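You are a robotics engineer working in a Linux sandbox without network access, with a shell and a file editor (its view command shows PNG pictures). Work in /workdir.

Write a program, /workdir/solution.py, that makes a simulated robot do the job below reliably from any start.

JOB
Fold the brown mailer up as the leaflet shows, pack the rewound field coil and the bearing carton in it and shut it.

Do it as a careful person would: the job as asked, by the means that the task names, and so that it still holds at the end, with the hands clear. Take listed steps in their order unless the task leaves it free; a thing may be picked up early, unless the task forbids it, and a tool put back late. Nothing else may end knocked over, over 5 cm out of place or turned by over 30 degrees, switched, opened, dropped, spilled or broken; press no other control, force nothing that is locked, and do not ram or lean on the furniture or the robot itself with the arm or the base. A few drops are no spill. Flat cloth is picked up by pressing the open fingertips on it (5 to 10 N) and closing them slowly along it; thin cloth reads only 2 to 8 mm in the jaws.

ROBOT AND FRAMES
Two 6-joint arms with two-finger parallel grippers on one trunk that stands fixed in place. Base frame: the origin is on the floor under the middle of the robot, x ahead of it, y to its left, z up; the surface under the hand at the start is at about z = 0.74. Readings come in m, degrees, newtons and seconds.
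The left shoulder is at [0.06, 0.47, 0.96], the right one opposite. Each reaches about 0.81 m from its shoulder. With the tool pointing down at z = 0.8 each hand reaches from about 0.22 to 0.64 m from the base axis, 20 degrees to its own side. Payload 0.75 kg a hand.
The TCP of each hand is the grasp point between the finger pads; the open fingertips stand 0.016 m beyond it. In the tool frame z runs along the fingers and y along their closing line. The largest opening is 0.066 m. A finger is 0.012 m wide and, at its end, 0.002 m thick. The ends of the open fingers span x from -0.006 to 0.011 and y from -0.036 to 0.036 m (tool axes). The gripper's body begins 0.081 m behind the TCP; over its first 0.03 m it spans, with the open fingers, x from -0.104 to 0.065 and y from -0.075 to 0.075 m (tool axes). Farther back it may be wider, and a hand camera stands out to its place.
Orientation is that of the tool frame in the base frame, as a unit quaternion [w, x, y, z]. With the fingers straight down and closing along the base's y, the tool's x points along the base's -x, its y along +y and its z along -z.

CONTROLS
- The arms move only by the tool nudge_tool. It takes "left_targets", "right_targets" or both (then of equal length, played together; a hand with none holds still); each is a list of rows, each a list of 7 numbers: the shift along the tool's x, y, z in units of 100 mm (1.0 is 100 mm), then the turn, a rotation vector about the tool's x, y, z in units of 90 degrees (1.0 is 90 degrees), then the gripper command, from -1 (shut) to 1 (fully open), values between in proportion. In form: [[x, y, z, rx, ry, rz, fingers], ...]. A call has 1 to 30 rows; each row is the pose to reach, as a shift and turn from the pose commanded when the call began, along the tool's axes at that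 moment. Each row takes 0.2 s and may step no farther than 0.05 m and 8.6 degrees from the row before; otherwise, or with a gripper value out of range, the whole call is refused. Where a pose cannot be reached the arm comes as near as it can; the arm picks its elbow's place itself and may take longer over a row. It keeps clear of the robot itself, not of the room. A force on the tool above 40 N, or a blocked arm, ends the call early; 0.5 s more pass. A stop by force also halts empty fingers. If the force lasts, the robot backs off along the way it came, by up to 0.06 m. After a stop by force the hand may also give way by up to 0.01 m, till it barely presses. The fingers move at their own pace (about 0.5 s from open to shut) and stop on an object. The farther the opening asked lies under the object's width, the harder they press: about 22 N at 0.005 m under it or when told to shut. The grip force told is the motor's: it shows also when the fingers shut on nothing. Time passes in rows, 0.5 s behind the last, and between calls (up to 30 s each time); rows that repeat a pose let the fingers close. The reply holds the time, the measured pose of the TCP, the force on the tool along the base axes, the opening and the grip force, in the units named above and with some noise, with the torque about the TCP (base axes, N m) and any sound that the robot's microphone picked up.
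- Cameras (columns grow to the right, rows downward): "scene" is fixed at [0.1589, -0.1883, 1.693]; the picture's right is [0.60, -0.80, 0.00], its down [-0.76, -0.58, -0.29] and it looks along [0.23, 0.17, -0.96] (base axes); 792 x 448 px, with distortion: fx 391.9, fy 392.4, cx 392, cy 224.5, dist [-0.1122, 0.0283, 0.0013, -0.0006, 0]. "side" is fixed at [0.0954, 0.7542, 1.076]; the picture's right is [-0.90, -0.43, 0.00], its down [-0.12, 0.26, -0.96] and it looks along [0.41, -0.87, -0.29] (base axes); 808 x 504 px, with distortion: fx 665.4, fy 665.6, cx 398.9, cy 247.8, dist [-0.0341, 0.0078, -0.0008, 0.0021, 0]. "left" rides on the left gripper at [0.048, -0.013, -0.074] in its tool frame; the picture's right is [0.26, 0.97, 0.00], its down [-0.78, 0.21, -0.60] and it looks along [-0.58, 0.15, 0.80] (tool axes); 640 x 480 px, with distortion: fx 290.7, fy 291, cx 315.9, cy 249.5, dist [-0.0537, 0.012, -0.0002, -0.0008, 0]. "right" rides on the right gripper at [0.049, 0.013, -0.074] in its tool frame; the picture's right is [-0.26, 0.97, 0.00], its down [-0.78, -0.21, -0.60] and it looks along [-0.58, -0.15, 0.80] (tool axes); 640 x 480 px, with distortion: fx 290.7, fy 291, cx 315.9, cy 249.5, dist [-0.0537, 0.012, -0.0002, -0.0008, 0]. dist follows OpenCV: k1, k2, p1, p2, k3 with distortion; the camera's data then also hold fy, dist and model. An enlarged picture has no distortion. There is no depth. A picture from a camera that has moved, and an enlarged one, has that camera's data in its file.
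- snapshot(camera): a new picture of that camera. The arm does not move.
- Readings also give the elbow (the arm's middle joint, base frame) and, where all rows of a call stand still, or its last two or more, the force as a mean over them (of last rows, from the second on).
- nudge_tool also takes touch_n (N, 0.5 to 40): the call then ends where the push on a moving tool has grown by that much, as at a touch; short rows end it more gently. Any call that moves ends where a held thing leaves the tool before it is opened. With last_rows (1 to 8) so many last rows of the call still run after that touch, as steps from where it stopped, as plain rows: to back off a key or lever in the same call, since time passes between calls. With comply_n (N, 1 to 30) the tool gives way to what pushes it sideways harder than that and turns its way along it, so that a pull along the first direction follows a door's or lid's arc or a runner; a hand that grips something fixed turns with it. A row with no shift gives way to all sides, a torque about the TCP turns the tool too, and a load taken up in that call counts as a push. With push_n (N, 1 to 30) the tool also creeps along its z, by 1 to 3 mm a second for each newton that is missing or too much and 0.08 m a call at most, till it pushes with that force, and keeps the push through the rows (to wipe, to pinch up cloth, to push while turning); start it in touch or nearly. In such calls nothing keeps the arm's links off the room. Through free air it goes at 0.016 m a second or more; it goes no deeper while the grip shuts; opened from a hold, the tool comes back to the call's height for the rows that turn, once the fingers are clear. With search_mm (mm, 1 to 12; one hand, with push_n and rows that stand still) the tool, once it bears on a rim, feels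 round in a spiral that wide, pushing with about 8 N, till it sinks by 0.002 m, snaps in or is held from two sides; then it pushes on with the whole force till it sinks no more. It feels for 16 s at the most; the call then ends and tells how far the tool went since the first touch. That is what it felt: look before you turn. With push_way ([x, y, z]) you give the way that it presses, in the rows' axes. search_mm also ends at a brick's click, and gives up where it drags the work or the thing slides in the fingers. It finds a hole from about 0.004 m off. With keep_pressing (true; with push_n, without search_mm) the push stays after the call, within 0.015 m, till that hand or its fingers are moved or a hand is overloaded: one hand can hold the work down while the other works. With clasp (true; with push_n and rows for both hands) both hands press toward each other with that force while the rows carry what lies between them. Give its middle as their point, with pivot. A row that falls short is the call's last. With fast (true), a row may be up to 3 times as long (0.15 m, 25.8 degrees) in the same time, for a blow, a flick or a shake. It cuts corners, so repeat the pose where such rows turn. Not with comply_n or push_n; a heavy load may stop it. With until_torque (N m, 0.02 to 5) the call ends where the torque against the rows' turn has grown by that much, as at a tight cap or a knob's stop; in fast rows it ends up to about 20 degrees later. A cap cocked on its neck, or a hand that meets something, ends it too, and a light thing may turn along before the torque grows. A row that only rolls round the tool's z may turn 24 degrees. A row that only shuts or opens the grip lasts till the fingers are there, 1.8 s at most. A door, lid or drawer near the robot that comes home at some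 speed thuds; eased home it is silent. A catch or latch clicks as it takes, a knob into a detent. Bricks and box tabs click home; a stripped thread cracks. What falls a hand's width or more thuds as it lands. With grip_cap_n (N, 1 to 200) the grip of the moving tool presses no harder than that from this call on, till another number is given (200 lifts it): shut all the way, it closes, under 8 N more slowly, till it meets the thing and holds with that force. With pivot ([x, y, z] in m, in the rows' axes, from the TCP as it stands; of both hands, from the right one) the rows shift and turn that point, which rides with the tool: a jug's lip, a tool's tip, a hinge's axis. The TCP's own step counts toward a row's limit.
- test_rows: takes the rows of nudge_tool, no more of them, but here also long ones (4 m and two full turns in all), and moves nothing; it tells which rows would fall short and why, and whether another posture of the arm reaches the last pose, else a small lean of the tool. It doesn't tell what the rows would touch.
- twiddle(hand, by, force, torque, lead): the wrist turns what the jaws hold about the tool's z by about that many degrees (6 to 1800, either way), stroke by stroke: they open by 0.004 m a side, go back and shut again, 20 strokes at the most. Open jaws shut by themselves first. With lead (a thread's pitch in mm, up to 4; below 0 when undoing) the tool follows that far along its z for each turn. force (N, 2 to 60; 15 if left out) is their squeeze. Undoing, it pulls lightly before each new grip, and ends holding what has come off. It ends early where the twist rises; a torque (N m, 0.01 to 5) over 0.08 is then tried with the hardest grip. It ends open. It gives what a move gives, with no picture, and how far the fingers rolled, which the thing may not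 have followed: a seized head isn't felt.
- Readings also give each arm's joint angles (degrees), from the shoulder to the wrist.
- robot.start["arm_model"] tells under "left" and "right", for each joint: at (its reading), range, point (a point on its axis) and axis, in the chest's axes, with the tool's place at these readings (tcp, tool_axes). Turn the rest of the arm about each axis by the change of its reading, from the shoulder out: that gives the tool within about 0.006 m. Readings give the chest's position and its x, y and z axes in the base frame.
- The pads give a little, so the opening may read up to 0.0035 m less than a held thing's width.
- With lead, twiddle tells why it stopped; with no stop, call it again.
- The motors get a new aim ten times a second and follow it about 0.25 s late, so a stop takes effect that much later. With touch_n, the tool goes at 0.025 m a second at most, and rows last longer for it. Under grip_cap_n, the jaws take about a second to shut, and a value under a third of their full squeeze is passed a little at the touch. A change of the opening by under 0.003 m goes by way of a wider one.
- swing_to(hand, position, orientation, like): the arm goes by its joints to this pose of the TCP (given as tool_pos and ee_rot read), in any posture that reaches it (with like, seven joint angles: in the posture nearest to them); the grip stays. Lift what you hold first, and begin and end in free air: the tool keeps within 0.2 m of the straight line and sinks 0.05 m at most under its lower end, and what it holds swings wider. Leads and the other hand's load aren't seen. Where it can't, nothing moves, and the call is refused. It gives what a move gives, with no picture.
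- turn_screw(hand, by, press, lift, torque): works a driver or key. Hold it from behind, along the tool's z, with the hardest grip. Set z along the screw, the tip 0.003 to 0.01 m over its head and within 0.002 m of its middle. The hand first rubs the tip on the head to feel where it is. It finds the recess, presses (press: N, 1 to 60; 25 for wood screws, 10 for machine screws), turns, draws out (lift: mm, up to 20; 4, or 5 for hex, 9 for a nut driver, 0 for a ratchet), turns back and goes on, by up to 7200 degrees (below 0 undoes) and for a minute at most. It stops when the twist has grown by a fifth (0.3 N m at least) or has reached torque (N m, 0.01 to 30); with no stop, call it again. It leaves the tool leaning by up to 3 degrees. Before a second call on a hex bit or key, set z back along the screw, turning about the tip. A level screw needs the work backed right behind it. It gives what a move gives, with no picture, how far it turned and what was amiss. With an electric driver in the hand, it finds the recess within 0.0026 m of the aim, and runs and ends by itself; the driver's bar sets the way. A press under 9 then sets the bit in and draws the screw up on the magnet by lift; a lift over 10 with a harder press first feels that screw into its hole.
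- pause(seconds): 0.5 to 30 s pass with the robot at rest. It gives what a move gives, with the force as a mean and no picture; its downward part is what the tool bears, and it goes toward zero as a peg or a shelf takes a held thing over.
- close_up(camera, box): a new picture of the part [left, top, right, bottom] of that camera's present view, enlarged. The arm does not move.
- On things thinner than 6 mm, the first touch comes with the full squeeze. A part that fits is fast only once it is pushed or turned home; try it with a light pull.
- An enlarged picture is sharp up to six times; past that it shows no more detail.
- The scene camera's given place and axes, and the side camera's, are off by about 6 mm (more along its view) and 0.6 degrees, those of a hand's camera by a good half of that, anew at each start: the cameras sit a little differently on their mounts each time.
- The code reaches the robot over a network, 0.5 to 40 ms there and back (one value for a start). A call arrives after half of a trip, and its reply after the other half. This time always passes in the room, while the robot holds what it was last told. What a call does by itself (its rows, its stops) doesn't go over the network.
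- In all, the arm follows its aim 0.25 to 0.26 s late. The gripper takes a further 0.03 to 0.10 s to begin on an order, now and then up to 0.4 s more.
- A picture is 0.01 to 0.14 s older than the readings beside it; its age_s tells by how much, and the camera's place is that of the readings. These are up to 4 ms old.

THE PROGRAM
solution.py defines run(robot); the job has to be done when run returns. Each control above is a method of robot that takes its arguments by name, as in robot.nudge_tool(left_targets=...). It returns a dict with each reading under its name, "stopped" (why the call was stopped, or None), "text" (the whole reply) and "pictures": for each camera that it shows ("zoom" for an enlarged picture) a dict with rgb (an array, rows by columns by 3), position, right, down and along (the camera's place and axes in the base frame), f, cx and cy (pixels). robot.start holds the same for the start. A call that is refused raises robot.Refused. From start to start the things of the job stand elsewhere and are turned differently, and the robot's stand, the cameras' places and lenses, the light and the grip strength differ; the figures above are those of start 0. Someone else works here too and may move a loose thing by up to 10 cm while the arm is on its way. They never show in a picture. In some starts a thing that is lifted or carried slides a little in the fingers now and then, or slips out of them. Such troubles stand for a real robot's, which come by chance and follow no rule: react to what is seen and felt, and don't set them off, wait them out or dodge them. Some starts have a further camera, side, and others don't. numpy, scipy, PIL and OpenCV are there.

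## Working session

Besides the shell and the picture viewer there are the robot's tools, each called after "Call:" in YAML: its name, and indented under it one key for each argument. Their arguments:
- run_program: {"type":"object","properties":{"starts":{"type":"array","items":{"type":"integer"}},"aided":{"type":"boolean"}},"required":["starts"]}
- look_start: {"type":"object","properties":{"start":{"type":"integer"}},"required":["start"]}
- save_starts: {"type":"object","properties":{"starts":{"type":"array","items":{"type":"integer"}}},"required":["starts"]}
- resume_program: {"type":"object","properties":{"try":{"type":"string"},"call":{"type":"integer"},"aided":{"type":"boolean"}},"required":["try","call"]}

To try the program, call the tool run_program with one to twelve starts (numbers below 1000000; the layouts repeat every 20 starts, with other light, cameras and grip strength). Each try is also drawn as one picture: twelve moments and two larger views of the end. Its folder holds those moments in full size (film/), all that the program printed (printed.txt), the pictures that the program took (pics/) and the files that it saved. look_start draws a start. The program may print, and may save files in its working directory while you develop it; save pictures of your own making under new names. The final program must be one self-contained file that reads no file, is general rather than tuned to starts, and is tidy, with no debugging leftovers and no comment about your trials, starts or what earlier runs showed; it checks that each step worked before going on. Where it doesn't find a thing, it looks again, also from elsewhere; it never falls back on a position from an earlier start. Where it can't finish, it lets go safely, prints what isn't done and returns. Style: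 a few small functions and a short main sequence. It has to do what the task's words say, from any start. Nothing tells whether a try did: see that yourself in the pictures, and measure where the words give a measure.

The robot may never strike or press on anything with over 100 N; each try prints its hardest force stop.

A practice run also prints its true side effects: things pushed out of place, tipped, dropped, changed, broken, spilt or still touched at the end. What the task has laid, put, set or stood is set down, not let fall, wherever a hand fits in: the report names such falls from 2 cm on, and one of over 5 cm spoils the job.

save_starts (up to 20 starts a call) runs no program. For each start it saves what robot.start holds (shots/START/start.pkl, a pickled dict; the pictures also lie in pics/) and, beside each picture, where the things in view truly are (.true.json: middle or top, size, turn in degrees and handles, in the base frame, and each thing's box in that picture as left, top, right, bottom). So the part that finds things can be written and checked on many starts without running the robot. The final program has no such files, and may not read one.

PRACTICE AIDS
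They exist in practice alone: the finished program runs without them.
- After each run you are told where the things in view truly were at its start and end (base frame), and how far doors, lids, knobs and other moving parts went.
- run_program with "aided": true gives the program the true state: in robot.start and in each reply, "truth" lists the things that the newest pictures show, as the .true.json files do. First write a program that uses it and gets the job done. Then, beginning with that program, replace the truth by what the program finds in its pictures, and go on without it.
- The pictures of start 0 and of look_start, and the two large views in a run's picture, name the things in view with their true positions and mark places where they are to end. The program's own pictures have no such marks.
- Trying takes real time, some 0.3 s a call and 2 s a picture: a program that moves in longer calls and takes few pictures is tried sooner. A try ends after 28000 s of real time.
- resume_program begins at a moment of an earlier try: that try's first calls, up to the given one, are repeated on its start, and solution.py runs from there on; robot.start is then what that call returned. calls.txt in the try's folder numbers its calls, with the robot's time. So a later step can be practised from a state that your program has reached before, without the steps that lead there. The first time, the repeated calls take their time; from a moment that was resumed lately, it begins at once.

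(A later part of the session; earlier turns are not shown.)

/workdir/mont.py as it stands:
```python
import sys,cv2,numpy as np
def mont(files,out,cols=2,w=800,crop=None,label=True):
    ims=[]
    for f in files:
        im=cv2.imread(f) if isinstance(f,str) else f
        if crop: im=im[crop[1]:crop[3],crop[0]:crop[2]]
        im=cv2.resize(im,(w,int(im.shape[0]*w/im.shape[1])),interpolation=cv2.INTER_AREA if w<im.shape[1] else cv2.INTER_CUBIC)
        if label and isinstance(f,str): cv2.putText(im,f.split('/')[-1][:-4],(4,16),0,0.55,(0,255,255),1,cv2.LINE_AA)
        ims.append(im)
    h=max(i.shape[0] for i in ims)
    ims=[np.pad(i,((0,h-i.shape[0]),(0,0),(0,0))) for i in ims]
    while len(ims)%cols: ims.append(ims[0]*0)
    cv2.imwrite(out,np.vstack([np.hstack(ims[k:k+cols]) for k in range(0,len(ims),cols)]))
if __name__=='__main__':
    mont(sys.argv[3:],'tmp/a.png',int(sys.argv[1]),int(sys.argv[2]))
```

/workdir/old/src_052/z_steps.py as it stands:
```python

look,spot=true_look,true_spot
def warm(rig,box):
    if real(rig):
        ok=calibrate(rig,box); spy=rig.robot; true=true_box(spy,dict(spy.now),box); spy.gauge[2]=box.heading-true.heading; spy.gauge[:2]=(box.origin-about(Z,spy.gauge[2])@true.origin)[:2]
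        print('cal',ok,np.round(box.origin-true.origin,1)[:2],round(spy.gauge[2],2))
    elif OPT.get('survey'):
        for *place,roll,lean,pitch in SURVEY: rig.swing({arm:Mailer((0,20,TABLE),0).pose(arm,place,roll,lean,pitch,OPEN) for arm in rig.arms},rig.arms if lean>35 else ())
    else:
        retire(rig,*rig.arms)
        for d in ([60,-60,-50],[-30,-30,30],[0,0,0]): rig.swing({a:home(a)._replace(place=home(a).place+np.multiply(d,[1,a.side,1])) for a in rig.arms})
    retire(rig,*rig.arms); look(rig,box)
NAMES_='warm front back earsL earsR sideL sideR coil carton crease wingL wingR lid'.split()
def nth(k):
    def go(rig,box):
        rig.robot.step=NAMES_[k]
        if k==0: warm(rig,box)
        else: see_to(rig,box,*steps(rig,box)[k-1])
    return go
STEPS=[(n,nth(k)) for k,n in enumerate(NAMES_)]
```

```bash
cd /workdir && cat src/d_ops.py
```

```text
# ---------------------------------------------------------------- moves

FRICTION = .45


def home(arm):
    """Beside the mailer, with the hand's camera looking at it."""
    return Pose(np.array([350, 20 + 250 * arm.side, 900.]), about(Z, 90 * arm.side) @ np.diag([1, -1, -1]), OPEN)


def lookout(arm):
    """High on the robot's side of the mailer, from where the camera sees into it and up to its tuck."""
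    return Pose(np.array([250, 42 + 140 * arm.side, 1020.]), about(Z, 125 * arm.side) @ about(Y, 20) @ np.diag([1, -1, -1]), OPEN)


def shifted(pose, arm, shift):
    """A pose moved by a shift that is given for the left side."""
    return pose._replace(place=pose.place + np.multiply(shift, [1, arm.side, 1]))


def retire(rig, *arms):
    rig.swing({arm: home(arm) for arm in arms})
    rig.trail.clear()


def look(rig, box):
    """See from two places with each hand how the mailer lies and is folded, and where the things are."""
    for shift in (0, 0, 0), (50, 30, 40), (-30, 50, 60):
        views = []
        for place in home, lookout:
            if views or any(shift):
                rig.swing({arm: shifted(place(arm), arm, shift) for arm in rig.arms})
            views += [snapshot(rig, arm) for arm in rig.arms]
        retire(rig, *rig.arms)
        if fitted(views, box, [(0, 0)] + [(80, 0), (-80, 0), (0, 90), (0, -90)] * any(shift)):
            box.expected = {}
            for thing in box.things * bool(box.folds["lid"] < 20):
                located(views, thing)
            return
    raise Trouble("the mailer is not to be seen")


def seek(rig, thing):
    """Look for a thing from more places."""
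    for shift in (-90, 130, 80), (130, 130, 80), (130, 0, 120), (-90, -40, 120):
        rig.swing({arm: shifted(home(arm), arm, shift) for arm in rig.arms})
        if located([snapshot(rig, arm) for arm in rig.arms], thing):
            break
    retire(rig, *rig.arms)
    if thing.place is None:
        raise Trouble(f"the {thing.name} is not to be seen")


def spot(rig, thing, arm):
    if not located([snapshot(rig, arm)], thing):
        raise Trouble(f"the {thing.name} has gone")


def approach(rig, box, arm, pose, flipped=False):
    """Swing a hand toward the mailer; if the other hand is idle, it then makes sure that the mailer has stayed put."""
    rig.swing({arm: pose}, [arm] * flipped)
    other = rig.arms[arm is rig.left]
    if not any(other in paths for paths in rig.trail) and watch(rig, other, box) < .4:
        raise Trouble("the mailer has moved")


def watch(rig, other, box):
    return snapshot(rig, other).match(box)


def back_off(rig, arm, *shifts, grip=None):
    """Stop pressing and go through shifts given for the left side."""
    p, R, g, _ = arm.aim()
    rig.move(arm, *[Pose(p + np.multiply(shift, [1, arm.side, 1]), R, g if grip is None else grip)
                    for shift in ((0, 0, 0), *shifts)], grip_cap_n=200)


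def withdraw(rig):
    """Take the hands back along the way that they came, without pressing."""
    for paths in [paths for paths in rig.trail[::-1] if all(paths.values())]:
        with suppress(Trouble):
            rig.play({arm: [(q, grip, np.zeros(6)) for q, grip in rows[::-1]] for arm, rows in paths.items()}, grip_cap_n=200)
    for _ in range(3):
        with suppress(Trouble):
            return retire(rig, *rig.arms)


def moment(length, angle, rest=0):
    """The moment (N mm) with which a crease resists at an angle."""
    return .92 * length * np.clip((angle - rest) / (13 + .75 * max(rest, 0)), 0, 1)


def hold(rig, box, arm, place, roll, lean, pitch=0, force=(0, 0, -14), above=90, grip=0, yaw=0):
    """Press the card on the table with the closed fingertips."""
    def at(height, force=(0, 0, 0)):
        return box.pose(arm, (*place, CARD + 5 * sin(lean) + height), roll, lean, pitch, grip, force=force, yaw=yaw)
    approach(rig, box, arm, at(above))
    rig.move(arm, at(7), free=True)
    rig.move(arm, at(2), at(0, (0, 0, -6)), rest=True)
    rig.press(arm, at(0, force).load)


def station(box, heading):
    """Where the mailer is worked on. While it is flat, it has room to be farther from the robot only if it lies aslant."""
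    x = 349 if box.folds["back"] > 70 else np.interp(heading, [-40, -22, -8, -2], [358, 330, 330, 335])
    return np.array([x, np.interp(heading, [-40, -22], [58, 42]), TABLE])


def course(box, heading):
    """Put the mailer, step by step, at the places on its way to the station."""
    start, off = box.heading, box.origin - station(box, box.heading)
    for t in np.linspace(0, 1, 2 + int(np.linalg.norm(off) / 10 + abs(heading - start) / 3))[1:]:
        box.heading = start + (heading - start) * t
        box.origin = station(box, box.heading) + off * (1 - t)
        yield


def drag(rig, box, heading):
    """Slide the blank over the table under the fingertips of both hands."""
    turned = 15 if np.linalg.norm(box.origin - station(box, box.heading)) > 70 else 30
    heading = np.clip(heading, box.heading - turned, box.heading + turned)
    middle = (box.heading + heading) / 2
    spots = {arm: (np.clip(340 - box.origin[0] + 130 * arm.side * sin(middle), -26, 26), 130) for arm in rig.arms}

    def at(arm, height, press=0):
        place = (*spots[arm], CARD + 1 + height)
        pitch = np.interp(box.pose(arm, place, 0).place[0], [260, 460], [-12, 15])
        return box.pose(arm, place, 180, 15, pitch, force=-press * Z, yaw=-arm.side * box.heading)
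    rig.swing({arm: at(arm, 60) for arm in rig.arms})
    rig.play({arm: arm.line([at(arm, 8)], 30) for arm in rig.arms}, free=True)
    rig.play({arm: arm.line([at(arm, 0, 6)], 4) for arm in rig.arms}, rest=True)
    poses = {arm: [at(arm, 0, 6)] for arm in rig.arms}
    for _ in course(box, heading):
        for arm, path in poses.items():
            pose = at(arm, 0, 6)
            pull = FRICTION * 6 * unit((pose.place - path[-1].place) * [1, 1, 0])
            path.append(pose._replace(load=pose.load + np.r_[pull, np.cross(pose.axes @ TIP, pull)]))
    rig.play({arm: arm.line(path, 30) for arm, path in poses.items()})
    rig.play({arm: arm.line([at(arm, 0), at(arm, 3), at(arm, 60)], 30) for arm in rig.arms})
    retire(rig, *rig.arms)


def start_front(rig, box):
    """Tip up the flat front wall: one finger stands on its crease, the other bears on its notch.

    The outer finger closes while it hovers just over the table, and is then seated on the table
    to get hold of the whole edge.
    """
    arm = rig.left

    def at(tilt, press=0, height=0, grip=0):
        pose = box.pose(arm, (-48, 0, CARD + height), 90, 0, -tilt, grip or arm.opening, 1, -press * Z)
        couple = moment(180, tilt + 3) if tilt > 0 else -press * 30
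        return pose._replace(grip=grip, load=pose.load + np.r_[0, 0, 0, about(Z, box.heading) @ Y * couple * (press > 0)])
    box.expect(front=13)
    approach(rig, box, arm, at(-2.1, 0, 50, OPEN))
    rig.reach(arm, at(-2.1, 0, 25, OPEN), at(-2.1, 0, 6, OPEN), step=12, within=1.4)
    rig.move(arm, at(-2.1, 10, 3, OPEN), at(-2.1, 10, 0, OPEN), rest=True)
    rig.jaws(arm, 0, grip_cap_n=4)
    rig.move(arm, at(-3.6, 20), rest=True)
    rig.move(arm, at(3, 20), grip_cap_n=12)
    tilt, held = 3, arm.opening
    while tilt < 29 and 45 < arm.opening < held + 2.5:
        tilt += 13
        rig.move(arm, at(tilt - 6, 15), at(tilt, 15 - tilt / 20))
    rig.wait(8)
    rig.move(arm, at(tilt, 0, 1.5))
    rig.move(arm, *[at(tilt, 0, 2, min(arm.opening + 7, OPEN))] * 2, grip_cap_n=200)
    back_off(rig, arm, (0, 0, 8), (15, 0, 80))
    retire(rig, arm)


def fold_front(rig, box):
    """Push the front wall up and far over, so that it springs back to upright."""
    left, right, start = rig.left, rig.right, box.folds["front"]
    depth = min(63 * sin(start) - 3.5, 10)

    def at(angle, spring=0, away=(0, 0, 0)):
        along, out = np.array([-cos(angle), 0, sin(angle)]), np.array([-sin(angle), 0, -cos(angle)])
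        tip = np.array([-56.5, 30, 1.5]) + 63 * along + 1.5 * out - depth * (Z if angle < 90 else along)
        slope = np.interp(angle, [10, 45, 90, 150], [25, 15, -20, -65])
        force = np.array([cos(slope), 0, sin(slope)]) * spring / np.interp(angle, [90, 100], [63, 63 - depth]) / sin(angle + slope)
        return box.pose(left, tip + away, 90, np.interp(angle, [30, 100], [10, 22]), 3, OPEN, -1, force)
    for arm in rig.arms:
        box.expect(arm, front=87, front_ear=-11)
    hold(rig, box, right, (32, 25), 270, 30, force=(-1, 0, -14), yaw=box.heading)
    rig.swing({left: at(start, 0, (-7, 20, 60))})
    rig.reach(left, at(start, 0, (-7, 0, 15)), at(start, 0, (-7, 0, 0)), step=15, within=1.5)
    for part in np.array_split(np.linspace(start, 147, 28), 7):
        rig.move(left, *[at(a, moment(180, a + 3, start)) for a in part])
    rig.wait(12)
    rig.move(left, *[at(a, moment(180, a, 88)) for a in np.linspace(140, 80, 8)], at(80, 0, (-6, 20, 40)))
    back_off(rig, right, (0, 30, 90))
    retire(rig, left, right)


def pinch_front(rig, box, arm, v, roll, lean, upright=86):
    """Take the front wall by its top, coming from the robot's side, and set it upright; returns the hand's pose."""
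    def at(angle, *away):
        place, _ = box.spot(arm, (-106, v, 1.5), {"front": angle})
        return box.pose(arm, place + away, roll, lean, 90 - angle, 50)
    start = np.clip(box.folds["front"], 76, 100)
    approach(rig, box, arm, at(start, -30, 150 - v, 60))
    rig.reach(arm, at(start, -30, 0, 30), at(start, -6, 0, 22), at(start, 0, 0, 0), within=2.5)
    rig.jaws(arm, 0)
    if arm.opening < 1.5:
        raise Trouble("the fingers missed the front wall")
    return at(upright, 0, 0, 0)._replace(grip=0)


def let_go(rig, arm):
    back_off(rig, arm)
    rig.jaws(arm, 40)
    back_off(rig, arm, (0, 0, 22), (-30, 0, 30), (-30, 130, 60))


def slide(rig, box, heading):
    """Take the mailer by its front wall, and bring it to the station."""
    arm = rig.left
    held = pinch_front(rig, box, arm, 18, 270, 12)
    start, turned, poses = box.origin, box.heading, []
    for _ in course(box, heading):
        R = about(Z, box.heading - turned)
        poses.append(Pose(box.origin + R @ (held.place - start) + Z, R @ held.axes, 0))
    rig.move(arm, *poses)
    let_go(rig, arm)
    retire(rig, arm)


def behind_lid(box, arm, angle, radius, lean, skew, grip, spring=0, away=(0, 0, 0)):
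    """The hand lies across the lid's edge, with one fingertip on its outer face."""
    along, out = np.array([cos(angle), 0, sin(angle)]), np.array([sin(angle), 0, -cos(angle)])
    return box.pose(arm, [56.5, 70, 0] + radius * along + away, 180, lean, angle + 3, grip, 1, -out * spring / radius, skew)


def start_back(rig, box):
    """Get a finger under the lid, and push the back wall upright."""
    left, right = rig.left, rig.right

    def at(angle, rest=None, away=(0, 0, 0)):
        lean, skew, grip = (np.interp(angle, [5, 25, 45, 65], row) for row in ([60, 78, 88, 92], [0, 5, 10, 10], [OPEN, OPEN, 46, 46]))
        return behind_lid(box, right, angle, 90, lean, skew, grip, 0 if rest is None else moment(180, angle, rest), away)
    box.expect(back=57)
    approach(rig, box, right, at(5, away=(0, 100, 80)), flipped=True)
    rig.move(right, at(5, away=(0, 80, 20)), free=True)
    held = pinch_front(rig, box, left, -50, 90, 12)
    rig.move(left, *[box.tipped(held, (51, 224, 0), (-232, 164, 0), a) for a in (6, 13)])
    rig.move(right, at(5, away=(0, 45, 8)), at(5), step=20)
    rig.move(left, *[box.tipped(held, (51, 224, 0), (-232, 164, 0), a) for a in (6, 2)])
    let_go(rig, left)
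    hold(rig, box, left, (-18, -30), -40, 15, 10, above=95)
    rig.move(right, *[at(a, 0) for a in np.linspace(10, 102, 20)])
    rig.wait(5)
    rig.move(right, *[at(a, 55) for a in np.linspace(96, 50, 7)], at(50, away=(0, 100, 10)))
    back_off(rig, left, (0, 10, 20), (-10, 110, 100))
    retire(rig, left, right)


def fold_back(rig, box):
    """Push the back wall far over, holding the mailer by its left side, clear of the lid's way."""
    left, right, start = rig.left, rig.right, box.folds["back"]

    def at(angle, rest=None, away=(0, 0, 0)):
        lean, skew = np.interp(angle, [55, 90, 148], [98, 104, 130]), np.interp(angle, [90, 135], [20, 0])
        spring = 0 if rest is None else moment(180, angle, rest) + np.interp(angle, [136, 150], [0, 300])
        return behind_lid(box, right, angle, np.interp(angle, [65, 130, 150], [86, 68, 64]), lean, skew, 46, spring, away)
    for arm in rig.arms:
        box.expect(arm, back=89, back_ear=-14)
    hold(rig, box, left, (0, 180), 270, 20, grip=OPEN)
    rig.swing({right: at(start - 12, away=(0, 110, 50))}, [right])
    rig.move(right, at(start - 12, away=(0, 80, 10)), at(start - 10), free=True)
    for part in np.array_split(np.linspace(start, 150, 20), 4):
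        rig.move(right, *[at(a, start) for a in part])
    rig.wait(24)
    rig.move(right, *[at(a, 88) for a in np.linspace(144, 78, 10)], at(78, away=(0, 100, 15)))
    back_off(rig, left, (0, 0, 90))
    retire(rig, left, right)


def fold_ears(rig, box, arm, holder):
    """Sweep one side's ears far inward, so that they spring back in line with the floor's edge."""
    box.expect(arm, front_ear=89, back_ear=89, front=79, back=77)
    hold(rig, box, holder, (-15, 25), 0, 15, 10, above=95)
    for wall, way, low, *hand in (("back", 1, 20, (90, 90, 97, 100), (48, 48, 52, 55), (-38, -22, 12, 22)),
                                  ("front", -1, 38, (90, 75, 50, 50), (43, 44, 45, 45), (0, 0, -3, -20))):
        start = box.fold(arm, wall + " ear")

        def at(angle, rest=None, away=(0, 0, 0)):
            height = np.interp(angle, [30, 75, 148], [low, 38, 27]) if rest != 88 else 17 + angle / 15
            place, inward = box.spot(arm, (way * (56.5 + height), 131, -3), {wall: 88, wall + " ear": angle})
            roll, lean, yaw = (np.interp(angle, [0, 35, 85, 135], row) for row in hand)
            return box.pose(arm, place + away, roll, lean, force=inward * (0 if rest is None else moment(50, angle, rest) / 41), yaw=yaw)
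        if start < 78:
            rig.swing({arm: at(start - 22, away=(0, 45, 80))}, [arm])
            rig.move(arm, at(start - 22, away=(0, 40, 30)), at(start - 22, away=(0, 20, 5)), at(start - 18), free=True)
            for part in np.array_split(np.linspace(start, 148, 20), 3):
                rig.move(arm, *[at(a, start) for a in part])
            rig.wait(10)
            rig.move(arm, *[at(a, 88) for a in np.linspace(140, 72, 7)], at(72, away=(0, 55, 25)))
    back_off(rig, holder, (0, 10, 20), (-10, 110, 100))
    retire(rig, arm, holder)


def square_back(rig, box, arm):
    """Push the lid from behind till the back wall's ears stand on the floor, out of the side wall's way."""
    def at(u, v=116, z=140):
        return box.pose(arm, (u, v, z), 90, 10, -5)
    behind = box.spot(arm, (196, 116, -22), {"lid": box.folds["lid"]})[0][0]
    rig.swing({arm: at(behind, 190, 170)})
    rig.move(arm, at(behind, 160), at(behind), free=True)
    rig.move(arm, at(50), at(68), step=4)
    rig.move(arm, at(85), at(85, 200, 170))


def on_inner_wall(box, arm, outer, bend, off=0):
    """A spot on the inner wall's outer face, and the force that holds the creases there."""
    place, inward = box.spot(arm, (-12, 208, -off), {"outer": outer, "top": bend, "inner": bend})
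    return place, inward * moment(108, bend) / 47


def bear_down(rig, arm, held):
    rig.move(arm, held, rest=True)
    rig.press(arm, np.r_[-12 * Z, 0, 0, 0])


def start_side(rig, box, arm, holder):
    """Tip the mailer, get a finger under one side, and curl that side up."""
    def at(outer, push=1, away=(0, 0, 0)):
        place, force = on_inner_wall(box, arm, outer, np.interp(outer, [0, 45, 75, 90], [0, 12, 30, 42]))
        place = place + np.interp(outer, [24, 40], [1, 0]) * np.array([0, -4, -8]) + away
        return box.pose(arm, place, 0, np.interp(outer, [30, 80], [55, 42]), 3, np.interp(outer, [45, 85], [OPEN, 45]), -1, push * force)
    box.expect(arm, outer=46, top=35, inner=7)
    held = pinch_front(rig, box, holder, 50, 270, 25)
    rig.swing({arm: at(24, 0, (0, 75, 50))}, [arm])
    rig.move(arm, at(24, 0, (0, 75, 5)), free=True)
    tilted = box.tipped(held, (51, -224 * arm.side, 0), (arm.side, .6, 0), 12.5)
    rig.move(holder, tilted)
    rig.move(arm, at(24, 0), step=20)
    bear_down(rig, holder, held)
    for part in np.array_split(np.linspace(26, 96, 18), 3):
        rig.move(arm, *[at(a) for a in part])
    rig.move(arm, *[at(a, 0) for a in np.linspace(84, 42, 7)], at(42, 0, (0, 45, 20)), at(42, 0, (0, 60, 70)))
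    let_go(rig, holder)
    retire(rig, arm, holder)


def fold_side(rig, box, arm, holder):
    """Roll the inner wall over the ears, and squeeze it against the outer wall till its tabs are home.

    The inner finger starts by the crease and slides toward the edge, which draws the outer wall
    upright; the outer finger then backs that wall."""
    def at(v, z, lean, grip, force=(0, 0)):
        return box.pose(arm, (-12, v, z), 0, lean, 8, grip, 1, (0, *force))

    def rolling(angle):
        radius = np.interp(angle, [0, 70], [24, 46])
        v, z = 85.5 - radius * cos(angle), 67 - radius * sin(angle)
        grip = 95 - v + np.interp(angle, [0, 15, 70, 90], [4, 2, 1, -2])
        return at(v, z, np.interp(angle, [0, 45], [8, 0]), grip, (0, -2 * cos(angle)))

    def astride(lean, grip, v=90):
        return box.pose(arm, (-12, v, 12), 0, lean, 8, grip)
    clicks = rig.clicks
    box.expect(arm, outer=46, top=40, inner=55)
    bear_down(rig, holder, pinch_front(rig, box, holder, 50, 270, 25, 90))
    square_back(rig, box, arm)
    rig.swing({arm: at(188, 140, 10, OPEN)})
    rig.move(arm, at(182, 70, 10, OPEN), free=True)
    rig.move(arm, at(140, 74, 14, OPEN, (-1, 0)), at(100, 78, 19, OPEN, (-1.5, 0)), at(60, 78, 19, OPEN, (-2, -1)),
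             at(46, 76, 19, 56, (-2, -1)), at(57, 69, 14, 42, (-1, -2)), step=12)
    for part in np.array_split(np.linspace(5, 78, 10), 3):
        rig.move(arm, *map(rolling, part))
    rig.move(arm, astride(-5, 28, 83))
    for _ in range(3):
        rig.move(arm, astride(-3, 20, 85), astride(0, 10, 88), astride(4, 0), astride(6, 0))
        rig.jaws(arm, 0)
        if arm.opening < 13:
            break
    for lean in 0, -5, -9, 0:
        rig.move(arm, astride(lean, 0))
    back_off(rig, arm, grip=30)
    rig.jaws(arm, 30)
    back_off(rig, arm, (0, 0, 80))
    rig.move(arm, at(88, 76, 0, 0), free=True)
    for z, press in (67, 5), (66, 12), (65, 17):
        rig.move(arm, at(88, z, 0, 0, (0, -press)))
    if rig.clicks > clicks:
        box.expect(arm, outer=90, top=90, inner=90)
    back_off(rig, arm, (0, 0, 40))
    let_go(rig, holder)
    retire(rig, arm, holder)
```

```bash
cd /workdir && cat src/e_close.py src/y_dev.py src/z_steps.py
```

```text
def grasp(arm, box, thing):
    """The pose that takes a thing across its width, with the hand clear of all else and its body over the table's middle."""
    others = np.vstack([carried(stacked(box), RIM_PANEL, RIM), *[other.corners() for other in box.things if other is not thing]])
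    found = []
    for bearing in thing.yaw + np.arange(0, 360, 360 / thing.sides):
        R = about(Z, bearing) @ about(Y, -16) @ np.diag([1, -1, -1])
        pose = Pose(thing.place + 5 * Z - R @ TIP, R, OPEN)
        body = pose.place + np.array([(-104, 0, -130), (65, 0, -60), (0, 76, -80), (0, -76, -80)]) @ R.T
        x, y, z = ((others - pose.place) @ R).T
        met = np.where(z < -55, (abs(x + 20) < 90) & (abs(y) < 82), (abs(x) < 18 - z / 4) & (abs(y) < 46 - z / 2.5))
        with suppress(Trouble):
            twist = abs(arm.joints(raised(pose, 40), np.eye(6)[4] * 999)[5])
            found.append((max(abs(body[:, 0] - 420).max(), 150) + 30 * met.sum() + 200 * (twist > rad(165)), bearing, pose))
    if not found:
        raise Trouble(f"the {thing.name} is out of reach")
    return min(found)[-1]


def raised(pose, height):
    return pose._replace(place=pose.place + height * Z)


def pick(rig, box, arm, thing):
    """Close in on a thing, looking at it on the way, and lift it."""
    rig.swing({arm: raised(grasp(arm, box, thing), 120)})
    spot(rig, thing, arm)
    there, before = grasp(arm, box, thing), thing.place
    rig.swing({arm: raised(there, 80)})
    rig.reach(arm, raised(there, 40), raised(there, 24), within=1.5)
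    spot(rig, thing, arm)
    if np.linalg.norm(thing.place - before) > 7:
        raise Trouble(f"the {thing.name} has moved")
    there = there._replace(place=there.place + thing.place - before)
    rig.move(arm, raised(there, 22), there, step=12)
    rig.jaws(arm, 0)
    rig.move(arm, raised(there, 90)._replace(grip=0), step=25)


def pack(rig, box, thing):
    """Carry a thing from the table to a free place in the mailer, and set it down there."""
    if thing.place is None:
        return seek(rig, thing)
    arm = rig.right
    v = 28 if any(box.holds(other) and box.local(arm, other.place - box.origin)[1] < 0 for other in box.things) else -28

    def at(height, aside=0, grip=0):
        return box.pose(arm, (8, v + aside, CARD + 5 + 3 * (v < 0) + height), 0, 7 * (v < 0), 16, grip)
    pick(rig, box, arm, thing)
    approach(rig, box, arm, at(95, 190 - v))
    if arm.opening > 12:
        rig.reach(arm, at(85), within=2.5)
    if arm.opening > 12:
        rig.move(arm, at(10), at(-1), step=15)
        loose = min(arm.opening + 8, OPEN)
        rig.jaws(arm, loose)
        rig.move(arm, at(30, grip=loose), at(100, grip=loose), step=30)
    rig.move(arm, at(130, 150 - v, arm.grip))
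    retire(rig, arm)


def hold_front(rig, box, arm):
    """Pin the mailer down by its front wall, with the hand's body clear of the tuck and the wing."""
    v, lean = (18, 12) if box.fold(arm, "wing") > 30 else (56, 25)
    bear_down(rig, arm, pinch_front(rig, box, arm, v, 270, lean))


def crease_tuck(rig, box, arm, holder):
    """Take the tuck by its edge and bend it, only so far that it will still press on the front wall."""
    def at(tuck, grip=0, away=(0, 0, 0)):
        place, _ = box.spot(arm, (260, 66, 1.5), {"tuck": tuck})
        return box.pose(arm, place + away, 180, 90, box.folds["back"] + box.folds["lid"] + tuck, grip, skew=20)
    start = box.folds["tuck"]
    box.expect(tuck=56)
    hold_front(rig, box, holder)
    rig.swing({arm: at(start, 50, (0, 110, 0))}, [arm])
    rig.reach(arm, at(start, 50, (0, 40, 0)), at(start, 50), within=2.5)
    rig.jaws(arm, 0)
    rig.move(arm, *map(at, np.linspace(start, 118, 9)), *map(at, np.linspace(104, 60, 4)))
    rig.jaws(arm, 40)
    rig.move(arm, at(60, 40, (0, 110, 0)))
    let_go(rig, holder)
    retire(rig, arm, holder)


def fold_wing(rig, box, arm, holder):
    """Sweep a wing round with one finger and squeeze it on the lid, so that it springs back to square."""
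    start = box.fold(arm, "wing")

    def at(wing, push=1, away=(0, 0, 0), slack=0):
        yielded, overlap = np.interp(wing - start, [0, 15, 45, 95], [0, 1, 1, 0]), np.interp(wing, [90, 115], [18, 14])
        folds = {"back": box.folds["back"] + 2 * yielded, "lid": box.folds["lid"] + 5 * yielded}
        edge, inward = box.spot(arm, (181, 136, 0), folds | {"wing": wing})
        _, face = box.spot(arm, (181, 136, 0), folds | {"wing": max(wing, 45)})
        grip = min(80 * cos(wing / 2) + np.interp(wing, [90, 115], [14, 5]) + slack, OPEN)
        force = push * inward * moment(100, wing, start) / 40 * np.interp(wing, [45, 95, 115], [.6, 1, 0])
        return box.pose(arm, edge - overlap * np.cross(face, Z) - slack * X / 2 + away, 90, 75, sum(folds.values()) - 90, grip, -1,
                        force, yaw=np.interp(wing, [40, 105, 180], [20, -35, 0]))
    box.expect(arm, wing=97)
    hold_front(rig, box, holder)
    rig.swing({arm: at(start, 0, (20, 70, 20), 10)}, [arm])
    rig.move(arm, at(start, 0, (18, 30, 0), 10), at(start, 0, (12, 0, 0), 10), free=True)
    for part in np.array_split(np.linspace(start, 170, 20), 7):
        rig.move(arm, *map(at, part))
    rig.move(arm, *[at(170, 0, slack=-12)] * 2)
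    if arm is rig.right:  # folded farther, this wing leaves room for a finger behind the tuck
        rig.wait(15)
    rig.move(arm, *[at(a, 0, slack=10) for a in np.linspace(160, 90, 7)], at(90, 0, (0, 110, 30), 10))
    let_go(rig, holder)
    retire(rig, arm, holder)


def on_lid(box, arm, lid, press=2, away=(0, 0, 0)):
    place, inward = box.spot(arm, (178, 0, 0), {"back": 90, "lid": lid})
    return box.pose(arm, place + away, 90, 12, force=press * (inward - Z) / 2)


def lead_tuck(rig, box):
    """One hand takes the tuck by its edge and leads it in behind the front wall, while the other holds the lid down."""
    left, right, (back, lid0, tuck0) = rig.left, rig.right, (box.folds[part] for part in ("back", "lid", "tuck"))

    def on_tuck(lid, tuck, grip=0, aside=0, force=(0, 0, 0)):
        folds = {"back": min(back + abs(lid - lid0) / 2, 90), "lid": lid, "tuck": tuck}
        place, _ = box.spot(right, (269, 67 + aside, 1.5), folds)
        return box.pose(right, place, 180, 90, sum(folds.values()), grip, force=force, skew=-22)

    def both(*stages):
        rig.steer({right: [on_tuck(lid, tuck, force=np.array([1.8, 0, .8]) * (tuck - 65) / 50) for lid, tuck in stages],
                   left: [on_lid(box, left, lid + (tuck - 65) / 20, 1 + (tuck - 65) / 16) for lid, tuck in stages]}, step=20)
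    approach(rig, box, right, on_tuck(lid0, tuck0, 36, 120), flipped=True)
    rig.reach(right, on_tuck(lid0, tuck0, 36, 45), on_tuck(lid0, tuck0, 36), within=2)
    rig.jaws(right, 0)
    if right.opening < 1.5:
        raise Trouble("the fingers missed the tuck")
    rig.move(right, *[on_tuck(lid, tuck0, force=(-.5, 0, -2.5)) for lid in np.linspace(lid0, max(lid0, 25), 5)[1:]], step=8)
    rig.steer({right: [on_tuck(lid, 64, force=(0, 0, -1.5)) for lid in np.linspace(max(lid0, 25), 50, 4)[1:]]})
    box.origin[:2] += (right.actual().place - right.aim().place)[:2]
    rig.swing({left: on_lid(box, left, 50, 0, (10, 80, 70))})
    rig.reach(left, on_lid(box, left, 50, 0, (8, 0, 35)), on_lid(box, left, 50, 0, (4, 0, 7)), within=2)
    rig.move(left, on_lid(box, left, 50), step=4)
    both(*[(50, tuck) for tuck in (73, 80, 87, 94)])
    both((50, 100), (51, 106), (52, 112))
    both((56, 112), (60, 112), (63, 110))
    rig.move(right, on_tuck(63, 102))
    rig.jaws(right, 8)
    rig.steer({left: [on_lid(box, left, 66)]})
    rig.move(right, on_tuck(63, 102, 8, 30), raised(on_tuck(63, 102, 8, 120), 40))


def shut_lid(rig, box):
    """Lead the tuck in, unless it is in already, and press the lid home."""
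    arm, start = rig.left, box.folds["lid"]
    for side in rig.arms:
        box.expect(side, back=90, lid=91, tuck=88, wing=92)
    if start < 64:
        lead_tuck(rig, box)
    else:
        approach(rig, box, arm, on_lid(box, arm, start, 0, (10, 80, 70)))
        rig.reach(arm, on_lid(box, arm, start, 0, (4, 0, 20)), within=2)
    rig.steer({arm: [on_lid(box, arm, max(lid, start), 3) for lid in (75, 83)]}, step=4)
    rig.move(arm, on_lid(box, arm, 92, 8), step=4)
    rig.wait(15)
    back_off(rig, arm, (0, 0, 8))
    back_off(rig, arm, (0, 0, 80))
    retire(rig, *rig.arms)


import pickle, base64, zlib, traceback
LONG={'front':'front wall','back':'back wall','lid':'lid','tuck':'tuck flap','wing':'lid wing','outer':'outer wall','top':'wall top','inner':'inner wall'}
def longname(n):
    if n=='floor': return 'brown mailer'
    w=n.split(' ',1); return 'brown mailer '+(LONG[n] if len(w)==1 else w[0]+' '+LONG.get(w[1],w[1]))
SHORT={n:''.join(w[0] for w in n.split()) if ' ' in n else n[0].upper() for n in PANELS}
class Spy:
    def __init__(s,robot,n=0): s.r=robot; s.n=n; s.start=robot.start; s.Refused=robot.Refused; s.truth={}; s.now={}; s.log=[]; s.note(robot.start); s.rig=None; s.box=None; s.batch,s.calls,s.qs={},{},{}
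    def note(s,r):
        s.t=r.get('t',s.__dict__.get('t',0))
        if r.get('truth'): s.now={t['name']:t for t in r['truth']}; s.truth.update(s.now); s.__dict__.setdefault('when',{}).update(dict.fromkeys(s.now,s.n))
    def __getattr__(s,k):
        def call(**kw):
            r=getattr(s.r,k)(**kw); s.n+=1; s.note(r)
            s.log.append((s.n,k,kw,{a:b for a,b in r.items() if a!='pictures'}))
            if r.get('heard'): print('SOUND',s.n,s.step,r['heard'][:30])
            if r.get('stopped') or any('reach' in a for a in r): print('STOP',s.n,s.step,str(r.get('stopped'))[11:32],str(r.get('stopped'))[70:80],[r[a][:50] for a in r if 'reach' in a])
            if k in('nudge_tool','pause'):
                out=''
                for arm in (s.rig.left,s.rig.right):
                    if arm.name+'_targets' in kw:
                        arm.read(r); p,R=arm.actual()[:2]; M=about(Z,s.box.heading); tip=M.T@(p+R@TIP-s.box.origin); e=M.T@(p-arm.aim()[0])
                        out+=f" {arm.name[0].upper()}{len(kw[arm.name+'_targets'])} tip({tip[0]:.0f},{tip[1]:.0f},{tip[2]:.1f}) e({e[0]:.1f},{e[1]:.1f},{e[2]:.1f}) op{arm.opening:.1f}"
                say(f"{s.n} t{s.t:.0f}{out} | {s.diff()}"+(' !'+str(r['stopped']) if r.get('stopped') else '')+(' '+r['heard'] if r.get('heard') else ''))
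            return r
        return call
    def items(s):
        d={SHORT[n]:round(s.now[longname(n)]['now']) for n in PANELS if n!='floor' and longname(n) in s.now}
        m=s.now.get('brown mailer')
        if m: d['at']=f"({m['centre'][0]*1000:.0f},{m['centre'][1]*1000:.0f},{m['centre'][2]*1000-741:.0f},h{(m['yaw']+270)%360-180:.0f},t{m['tilt']:.0f})"
        return d
    def state(s): return ' '.join(f'{k}={v}' for k,v in s.items().items() if v!=0)
    def diff(s):
        d=s.items(); old=s.__dict__.setdefault('old',{}); out=' '.join(f'{k}={v}' for k,v in d.items() if old.get(k,0)!=v); old.update(d); return out
LINES=[]
def say(t):
    LINES.append(t)
    if VERBOSE: print(t)
def real(rig): return not hasattr(type(rig.robot.r),'shot')
def gauge(spy,p): return about(Z,spy.gauge[2])@p+np.r_[spy.gauge[:2],0]
def true_box(spy,seen,old):
    box=Mailer(old.origin,old.heading); box.folds=dict(old.folds)
    for n in PANELS:
        if n!='floor' and longname(n) in seen: box.folds[n]=float(spy.truth[longname(n)]['now'])
    m=spy.truth['brown mailer']; free=[n for n in ('front','back','left outer','right outer') if longname(n) not in seen and any(PANELS[c][0]==n and longname(c) in seen for c in PANELS)]
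    x0=np.r_[np.array(m['centre'][:2])*1000,(m['yaw']+270)%360-180,[box.folds[n] for n in free]]
    mid={n:np.r_[(np.min(P[3],0)+np.max(P[3],0))/2,1.5] for n,P in PANELS.items()}
    def res(x):
        box.origin,box.heading=np.r_[x[:2],740],x[2]; box.folds.update(zip(free,x[3:])); F=box.frames()
        return np.concatenate([(F[n][0]@mid[n]+F[n][1]-1000*np.array(seen[longname(n)]['centre']))*(1 if n.split()[-1] in('floor','front','back','outer','top','inner') else .4) for n in PANELS if longname(n) in seen]+[(x-x0)*([.3,.3,1]+[.01]*len(free))])
    res(least_squares(res,x0,loss='soft_l1').x)
    for n in free: box.folds[n]=(box.folds[n]+180)%360-180
    box.origin,box.heading=gauge(spy,box.origin),box.heading+spy.gauge[2]
    return box
def record(rig,box,kind,before,expected):
    spy=rig.robot; seen=dict(spy.batch if real(rig) else spy.now); calls=dict(spy.calls); qs=dict(spy.qs); spy.batch,spy.calls,spy.qs={},{},{}
    guess=Mailer(box.origin,box.heading); guess.folds=dict(box.folds) if real(rig) else box.folds|expected; true=true_box(spy,seen,guess) if kind=='look' and 'brown mailer' in spy.truth else box
    things={t.name:(gauge(spy,np.array(spy.truth[t.name]['centre'])*1000),spy.truth[t.name]['yaw']+spy.gauge[2],spy.when[t.name]) for t in box.things if t.name in spy.truth}
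    spy.looks.append(dict(kind=kind,step=spy.step,calls=calls,arms=qs,before=before,true=(true.origin,true.heading,dict(true.folds)),seen=list(seen),expected=expected,things=things,got=box.state))
    return true,things
real_look,real_spot,real_snapshot,real_watch=look,spot,snapshot,watch
def snapshot(rig,arm):
    v=real_snapshot(rig,arm); spy=rig.robot; key=arm.name+' 2'*(arm.name in spy.calls); spy.batch.update(spy.now); spy.calls[key]=spy.n; spy.qs[key]=(arm.errors.copy(),arm.q.copy()); return v
def watch(rig,other,box):
    if not real(rig): return 1
    m=real_watch(rig,other,box); say(f'-- watch {m:.2f}'); return m
def place_things(box,things):
    for t in box.things:
        if t.name in things: t.place,t.yaw=np.r_[things[t.name][0][:2],740],things[t.name][1]
def look(rig,box):
    spy=rig.robot; spy.batch,spy.calls,spy.qs={},{},{}; before,expected=(box.origin.copy(),box.heading,dict(box.folds)),dict(box.expected)
    try:
        if real(rig): real_look(rig,box)
    finally: true,things=record(rig,box,'look',before,expected)
    if not real(rig): box.state,box.expected=true.state,{}; place_things(box,things)
    e=box.state-true.state; N=['x','y','h']+[SHORT[n] for n in NAMES[1:]]
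    say(f"-- look {spy.n} {spy.step} ({box.origin[0]:.0f},{box.origin[1]:.0f},{box.heading:.0f}) "+' '.join(f'{SHORT[n]}={v:.0f}' for n,v in box.folds.items() if abs(v)>3)+f" m{np.round(getattr(box,'matches',0),2)} ERR "+' '.join(f'{n}{v:+.0f}' for i,(n,v) in enumerate(zip(N,e)) if abs(v)>(2 if i<3 else 6))+' '+' '.join(f"{t.name[-4:]}{None if t.place is None else np.int32(t.place[:2])}" for t in box.things))
def spot(rig,thing,arm):
    spy=rig.robot; box=spy.box; spy.batch,spy.calls,spy.qs={},{},{}
    try:
        if real(rig): real_spot(rig,thing,arm)
    finally: _,things=record(rig,box,'spot',(box.origin.copy(),box.heading,dict(box.folds)),{})
    if not real(rig): place_things(box,things)
    say(f"-- spot {thing.place[:2].round()} {thing.yaw:.0f} true {things.get(thing.name)}")
def dump(rig,box,name):
    spy=rig.robot; b=dict(box.__dict__); b['things']=[dict(place=t.place,yaw=t.yaw) for t in box.things]
    return pickle.dumps(dict(n=spy.n,box=b,left=rig.left.__dict__,right=rig.right.__dict__,truth=spy.truth,now=spy.now,gauge=spy.gauge))
def revive(robot,blob):
    spy=Spy(robot); rig=Rig(spy); box=Mailer((340,40,740),0); spy.rig,spy.box,spy.gauge,spy.looks,spy.step=rig,box,np.zeros(3),[],''
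    box.things=contents()
    if blob:
        st=pickle.loads(blob); spy.n=st['n']; spy.truth=st['truth']; spy.now=st['now']; spy.gauge=st['gauge']; rig.left.__dict__.update(st['left']); rig.right.__dict__.update(st['right'])
        for t,d in zip(box.things,st['box'].pop('things')): t.__dict__.update(d)
        box.__dict__.update(st['box'])
    return rig,box
VERBOSE=1; OPT={}

def warm(rig,box):
    if real(rig):
        ok=calibrate(rig,box); spy=rig.robot
        if spy.truth: true=true_box(spy,dict(spy.now),box); spy.gauge[2]=box.heading-true.heading; spy.gauge[:2]=(box.origin-about(Z,spy.gauge[2])@true.origin)[:2]
        print('cal',ok)
    elif OPT.get('survey'):
        for *place,roll,lean,pitch in SURVEY: rig.swing({arm:Mailer((0,20,TABLE),0).pose(arm,place,roll,lean,pitch,OPEN) for arm in rig.arms},rig.arms if lean>35 else ())
    else:
        retire(rig,*rig.arms)
        for d in ([60,-60,-50],[-30,-30,30],[0,0,0]): rig.swing({a:home(a)._replace(place=home(a).place+np.multiply(d,[1,a.side,1])) for a in rig.arms})
    retire(rig,*rig.arms); look(rig,box)
NAMES_='warm front back earsL earsR sideL sideR coil carton crease wingL wingR lid'.split()
def nth(k):
    def go(rig,box):
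        rig.robot.step=NAMES_[k]
        if k==0: warm(rig,box)
        else: see_to(rig,box,*steps(rig,box)[k-1])
    return go
STEPS=[(n,nth(k)) for k,n in enumerate(NAMES_)]
```

```bash
cd /workdir && export OMP_NUM_THREADS=1 OPENBLAS_NUM_THREADS=1; sed -n 1,200p sim.py | tail -60; cat ed.py; ls runs | tail -10
```

```text
"""python3 sim.py first last [k=v ...]: run steps in the replica"""
import sys,glob,pickle,os,numpy as np,cv2,traceback,rep
from mont import mont
src=''.join(open(f).read() for f in sorted(glob.glob('/workdir/src/*.py'))); open('/tmp/dev.py','w').write(src)
G={}; exec(compile(src,'/tmp/dev.py','exec'),G)
opt=dict((a.split('=')[0],eval(a.split('=',1)[1])) for a in sys.argv[3:]); film=opt.pop('film',None); views=opt.pop('views',((215,25),)); span=opt.pop('span',.42); tag=opt.pop('tag','a'); G['VERBOSE']=opt.pop('v',1); rng=opt.pop('rng',None); frm=opt.pop('frm',tag); G['OPT']=opt.pop('o',{})
G['OPT'].update(opt); r=rep.Robot(**opt); r.film=film; r.views=views; r.span=span
names=[n for n,_ in G['STEPS']]; a,b=names.index(sys.argv[1]),names.index(sys.argv[2]); blob=None
fresh=opt.get('set') is not None
if a and not fresh: w,blob=pickle.load(open(f'/workdir/tmp/ck_{frm}_{names[a-1]}.pkl','rb')); r.load(w)
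rig,box=G['revive'](r,blob); rig.robot.diff()
if a and fresh: G['warm'](rig,box); r.shots=[]
try:
    for n,f in G['STEPS'][a:b+1]:
        t=r.d.time; r.seen={}; r.near={}; r.low=[np.array([[0,0,999.]])]; r.q4=180; f(rig,box)
        print(f'== {n} {r.d.time-t:.0f}s q4>{r.q4:.0f}',rig.robot.state(),'\n   ','; '.join(f"{k.replace('left','L').replace('right','R').replace('finger','f')} {v:.1f}" for k,v in r.seen.items() if v>.02),'\n    near:','; '.join(f"{k.replace('left','L').replace('right','R')} {v[0]:.0f}@{v[1]:.0f}" for k,v in r.near.items())); r.shot(n); P=np.vstack(r.low); lo=lambda m:np.round(P[m][P[m][:,2].argmin()]).astype(int).tolist() if m.any() else None; print('    low: left',lo(P[:,1]>270),'right',lo(P[:,1]<-160))
        pickle.dump((r.save(),G['dump'](rig,box,n)),open(f'/workdir/tmp/ck_{tag}_{n}.pkl','wb'))
except Exception: traceback.print_exc(limit=-4); print({k:round(float(v),1) for k,v in r.seen.items() if v>.02}); r.shot('fail')
S=r.shots if rng is None else r.shots[slice(*rng)]
if len(S)>12: S=[S[int(i)] for i in np.linspace(0,len(S)-1,12)]
mont(S,'/workdir/tmp/a.png',min(len(S),4),330)
def sub(f,a,b,n=1):
    f=f if '/' in f or '.' in f else {'a':'src/a_arm.py','b':'src/b_box.py','c':'src/c_see.py','d':'src/d_ops.py','e':'src/e_close.py','x':'src/x_main.py','y':'src/y_dev.py','z':'src/z_steps.py'}[f]
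    s=open(f).read(); assert s.count(a)>=1,(f,a); assert n==0 or s.count(a)==1,('many',f,a); open(f,'w').write(s.replace(a,b))
def fun(f,name,new):
    import re
    f={'a':'src/a_arm.py','b':'src/b_box.py','c':'src/c_see.py','d':'src/d_ops.py','e':'src/e_close.py','x':'src/x_main.py','y':'src/y_dev.py','z':'src/z_steps.py'}.get(f,f)
    s=open(f).read(); m=re.search(r'^( *)(def|class) '+name+r'\b.*\n(?:(?:\1 .*)?\n)*',s,re.M); assert m,name
    tail=len(m.group(0))-len(m.group(0).rstrip('\n')); open(f,'w').write(s[:m.start()]+(new.strip('\n')+'\n'*tail if new else '')+s[m.end():])
051_start5
051_start8
052_start20
052_start22
052_start23
052_start25
052_start26
052_start29
052_start35
052_start36
```

```bash
cd /workdir && export OMP_NUM_THREADS=1 OPENBLAS_NUM_THREADS=1; (timeout 550 python3 sim.py warm lid mu=.5 mc=.4 v=0 tries=3 > tmp/full.txt 2>&1; grep -v "^    " tmp/full.txt | cut -c1-220)
```

```text
Traceback (most recent call last):
  File "/workdir/sim.py", line 15, in <module>
  File "/tmp/dev.py", line 1585, in go
  File "/tmp/dev.py", line 1458, in see_to
Trouble: could not fold the right ears in
== warm 8s q4>58 at=(335,30,0,h0,t0) 
== front 104s q4>24 F=83 lfe=-1 rfe=-1 at=(367,49,0,h-36,t0) 
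== back 134s q4>0 F=74 B=81 lbe=-1 rfe=-1 rbe=-1 at=(329,43,1,h-3,t0) 
== earsL 81s q4>1 F=79 B=77 lfe=84 lbe=85 rfe=-1 rbe=-1 at=(349,42,1,h-0,t0) 
{'floor / left-finger-1': 304.8, 'right back ear / right-finger1': 2.9, 'floor / left-finger1': 165.9, 'right back ear / right-finger-1': 1.6, 'front / left-finger1': 4377.3, 'front l / left-finger1': 5074.4, 'front / le
```

```bash
cd /workdir && export OMP_NUM_THREADS=1 OPENBLAS_NUM_THREADS=1; cat tmp/full.txt | cut -c1-400 | tail -12; timeout 550 python3 sim.py earsR earsR mu=.5 mc=.4 v=1 tries=1 | cut -c1-200 | head -40
```

```text
    L outer / L-f1 14.3; L outer / L-f-1 5.0; R outer / R-f1 3.1; R outer / R-f-1 12.1; floor / L-f1 20.9; front / L-f-1 16.7; front / L-f1 10.6; floor / R-f1 17.5; floor / R-f-1 17.6; front l / L-f-1 14.0 
    near: 
    low: left [395, 272, 62] right [324, -169, 62]
== back 134s q4>0 F=74 B=81 lbe=-1 rfe=-1 rbe=-1 at=(329,43,1,h-3,t0) 
    front / L-f1 14.8; front l / L-f1 9.1; front / L-f-1 15.7; front l / L-f-1 5.7; front r / L-f-1 8.2; front r / L-f1 5.4; R wing / R-f-1 3.1; R back ear / R-f-1 1.7; floor / L-f-1 13.4; floor / L-f1 8.9; L-rail / lid 0.7; L inner / L-f1 8.7; L inner / L-f-1 10.1; lid / R-f-1 8.8; back / R-f-1 13.7; R back ear / R-f1 1.2; R outer / R-f1 4.9 
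    near: R back ear / R-cube 8@149; R-rail / table 5@162; L-rail / lid -0@166; L-cube / lid 1@169; L-wrist / tuck 6@165; R wing / R-rail 1@234; R inner / R-cube 11@206; R-cube / table 6@233; R top / R-cube 10@207; R inner / R-rail 5@232
    low: left [396, 270, 50] right [454, -171, 18]
== earsL 81s q4>1 F=79 B=77 lfe=84 lbe=85 rfe=-1 rbe=-1 at=(349,42,1,h-0,t0) 
    front l / L-f1 7.6; front / L-f1 7.3; front / L-f-1 7.4; front l / L-f-1 4.5; floor / R-f1 12.9; L back ear / L-f-1 2.8; floor / R-f-1 2.1; L back ear / L-f1 1.6; L front ear / L-f1 1.8; L front ear / L-f-1 1.6 
    near: L wing / L-d405 10@281; L front ear / L-rail 10@297; front l / L-rail 11@297
    low: left [466, 277, 30] right None
{'floor / left-finger-1': 304.8, 'right back ear / right-finger1': 2.9, 'floor / left-finger1': 165.9, 'right back ear / right-finger-1': 1.6, 'front / left-finger1': 4377.3, 'front l / left-finger1': 5074.4, 'front / left-finger-1': 5834.3, 'front l / left-finger-1': 3498.0, 'right front ear / right-cube': 68.9, 'leaflet / left wing': 0.3, 'left-finger-1 / table': 17.7, 'leaflet / tuck': 0.4}
133 t330 L14 tip(-15,25,99.4) e(-0.3,-0.2,0.1) op-1.0 | 
134 t332 L4 tip(-15,25,11.3) e(-0.3,-0.1,-0.0) op-1.0 | 
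135 t333 L3 tip(-16,26,4.0) e(-1.0,0.9,-0.3) op-1.1 | at=(349,42,0,h-0,t0)
136 t333 L1 tip(-16,26,4.0) e(-1.0,0.9,-0.3) op-1.1 | 
137 t340 R30 tip(120,-112,145.4) e(0.2,-0.1,0.1) op-1.0 | 
138 t341 R5 tip(77,-171,100.9) e(0.2,-0.3,0.1) op-1.0 | 
139 t343 R5 tip(74,-127,21.0) e(-0.7,0.8,0.1) op-1.0 | 
140 t345 R7 tip(33,-124,27.7) e(1.8,-2.3,-1.2) op-1.1 | B=84 rbe=45 at=(349,42,1,h-0,t0)
141 t347 R7 tip(21,-87,39.3) e(4.4,-0.6,2.2) op-1.0 | B=79 rbe=100 at=(349,42,0,h-0,t0)
142 t348 R6 tip(35,-59,30.6) e(3.2,-1.5,1.2) op-1.0 | B=77 rbe=144
143 t358 | 
144 t361 R10 tip(21,-162,64.5) e(0.5,-0.3,-0.1) op-1.0 | F=141 B=76 lfe=90 lbe=70 lw=1 lt=-1 rfe=-33 rbe=70 rw=3 ro=6 at=(557,108,24,h-1,t24)
145 t362 R4 tip(-77,-172,118.7) e(0.7,-0.4,-0.1) op-1.0 | F=139 B=75 rfe=-30 at=(556,110,24,h-1,t24)
146 t364 R5 tip(-75,-128,38.9) e(0.6,-0.3,-0.0) op-1.0 | lt=0 at=(554,114,24,h-1,t24)
147 t366 R7 tip(-29,-121,41.8) e(2.2,0.7,1.3) op-1.0 | B=74 ro=5 at=(551,120,24,h-2,t24)
148 t367 R7 tip(-19,-84,38.1) e(-2.1,2.6,1.1) op-1.0 | at=(549,126,24,h-3,t24)
149 t369 R6 tip(-39,-54,29.6) e(-6.5,3.4,0.2) op-1.0 | B=73 at=(547,132,24,h-3,t24)
150 t379 | B=72 at=(538,159,24,h-8,t24)
151 t381 R9 tip(-20,-162,65.7) e(0.1,-0.0,-0.1) op-1.0 | at=(537,165,24,h-9,t24)
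152 t383 L6 tip(-25,135,104.2) e(0.1,-0.1,-0.0) op-1.0 | at=(536,168,24,h-10,t24)
153 t389 L25 tip(-0,231,144.4) e(-0.0,-0.0,0.0) op66.0 R25 tip(2,-274,144.4) e(0.2,-0.2,-0.0) op66.0 | at=(534,180,24,h-12,t24)
-- look 153 earsR (536,179,-12) F=139 B=72 lfe=90 lbe=70 rfe=-30 rbe=70 ro=5 m0 ERR  coil[ 470 -259] rton[ 349 -289]
{'floor / left-finger-1': 304.8, 'right back ear / right-finger1': 2.9, 'floor / left-finger1': 165.9, 'right back ear / right-finger-1': 1.6, 'front / left-finger1': 4377.3, 'front l / left-finger1':Traceback (most recent call last):
  File "/workdir/sim.py", line 15, in <module>
    t=r.d.time; r.seen={}; r.near={}; r.low=[np.array([[0,0,999.]])]; r.q4=180; f(rig,box)
                                                                                ~^^^^^^^^^
  File "/tmp/dev.py", line 1585, in go
    else: see_to(rig,box,*steps(rig,box)[k-1])
          ~~~~~~^^^^^^^^^^^^^^^^^^^^^^^^^^^^^^
  File "/tmp/dev.py", line 1458, in see_to
    raise Trouble(f"could not {name}")
Trouble: could not fold the right ears in
```

```bash
cd /workdir && export OMP_NUM_THREADS=1 OPENBLAS_NUM_THREADS=1; grep -n "set" rep.py | head -20; cat last.sh 2>/dev/null | head
```

```text
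52:<asset>{"".join(A)}</asset><worldbody>{W}</worldbody><actuator>{act}</actuator><equality>{eq}</equality>
66:        for n,v in P.get('set',{}).items():
#!/bin/bash
cd /workdir; ls -d runs/* | sort -V | tail -${1:-1}
```

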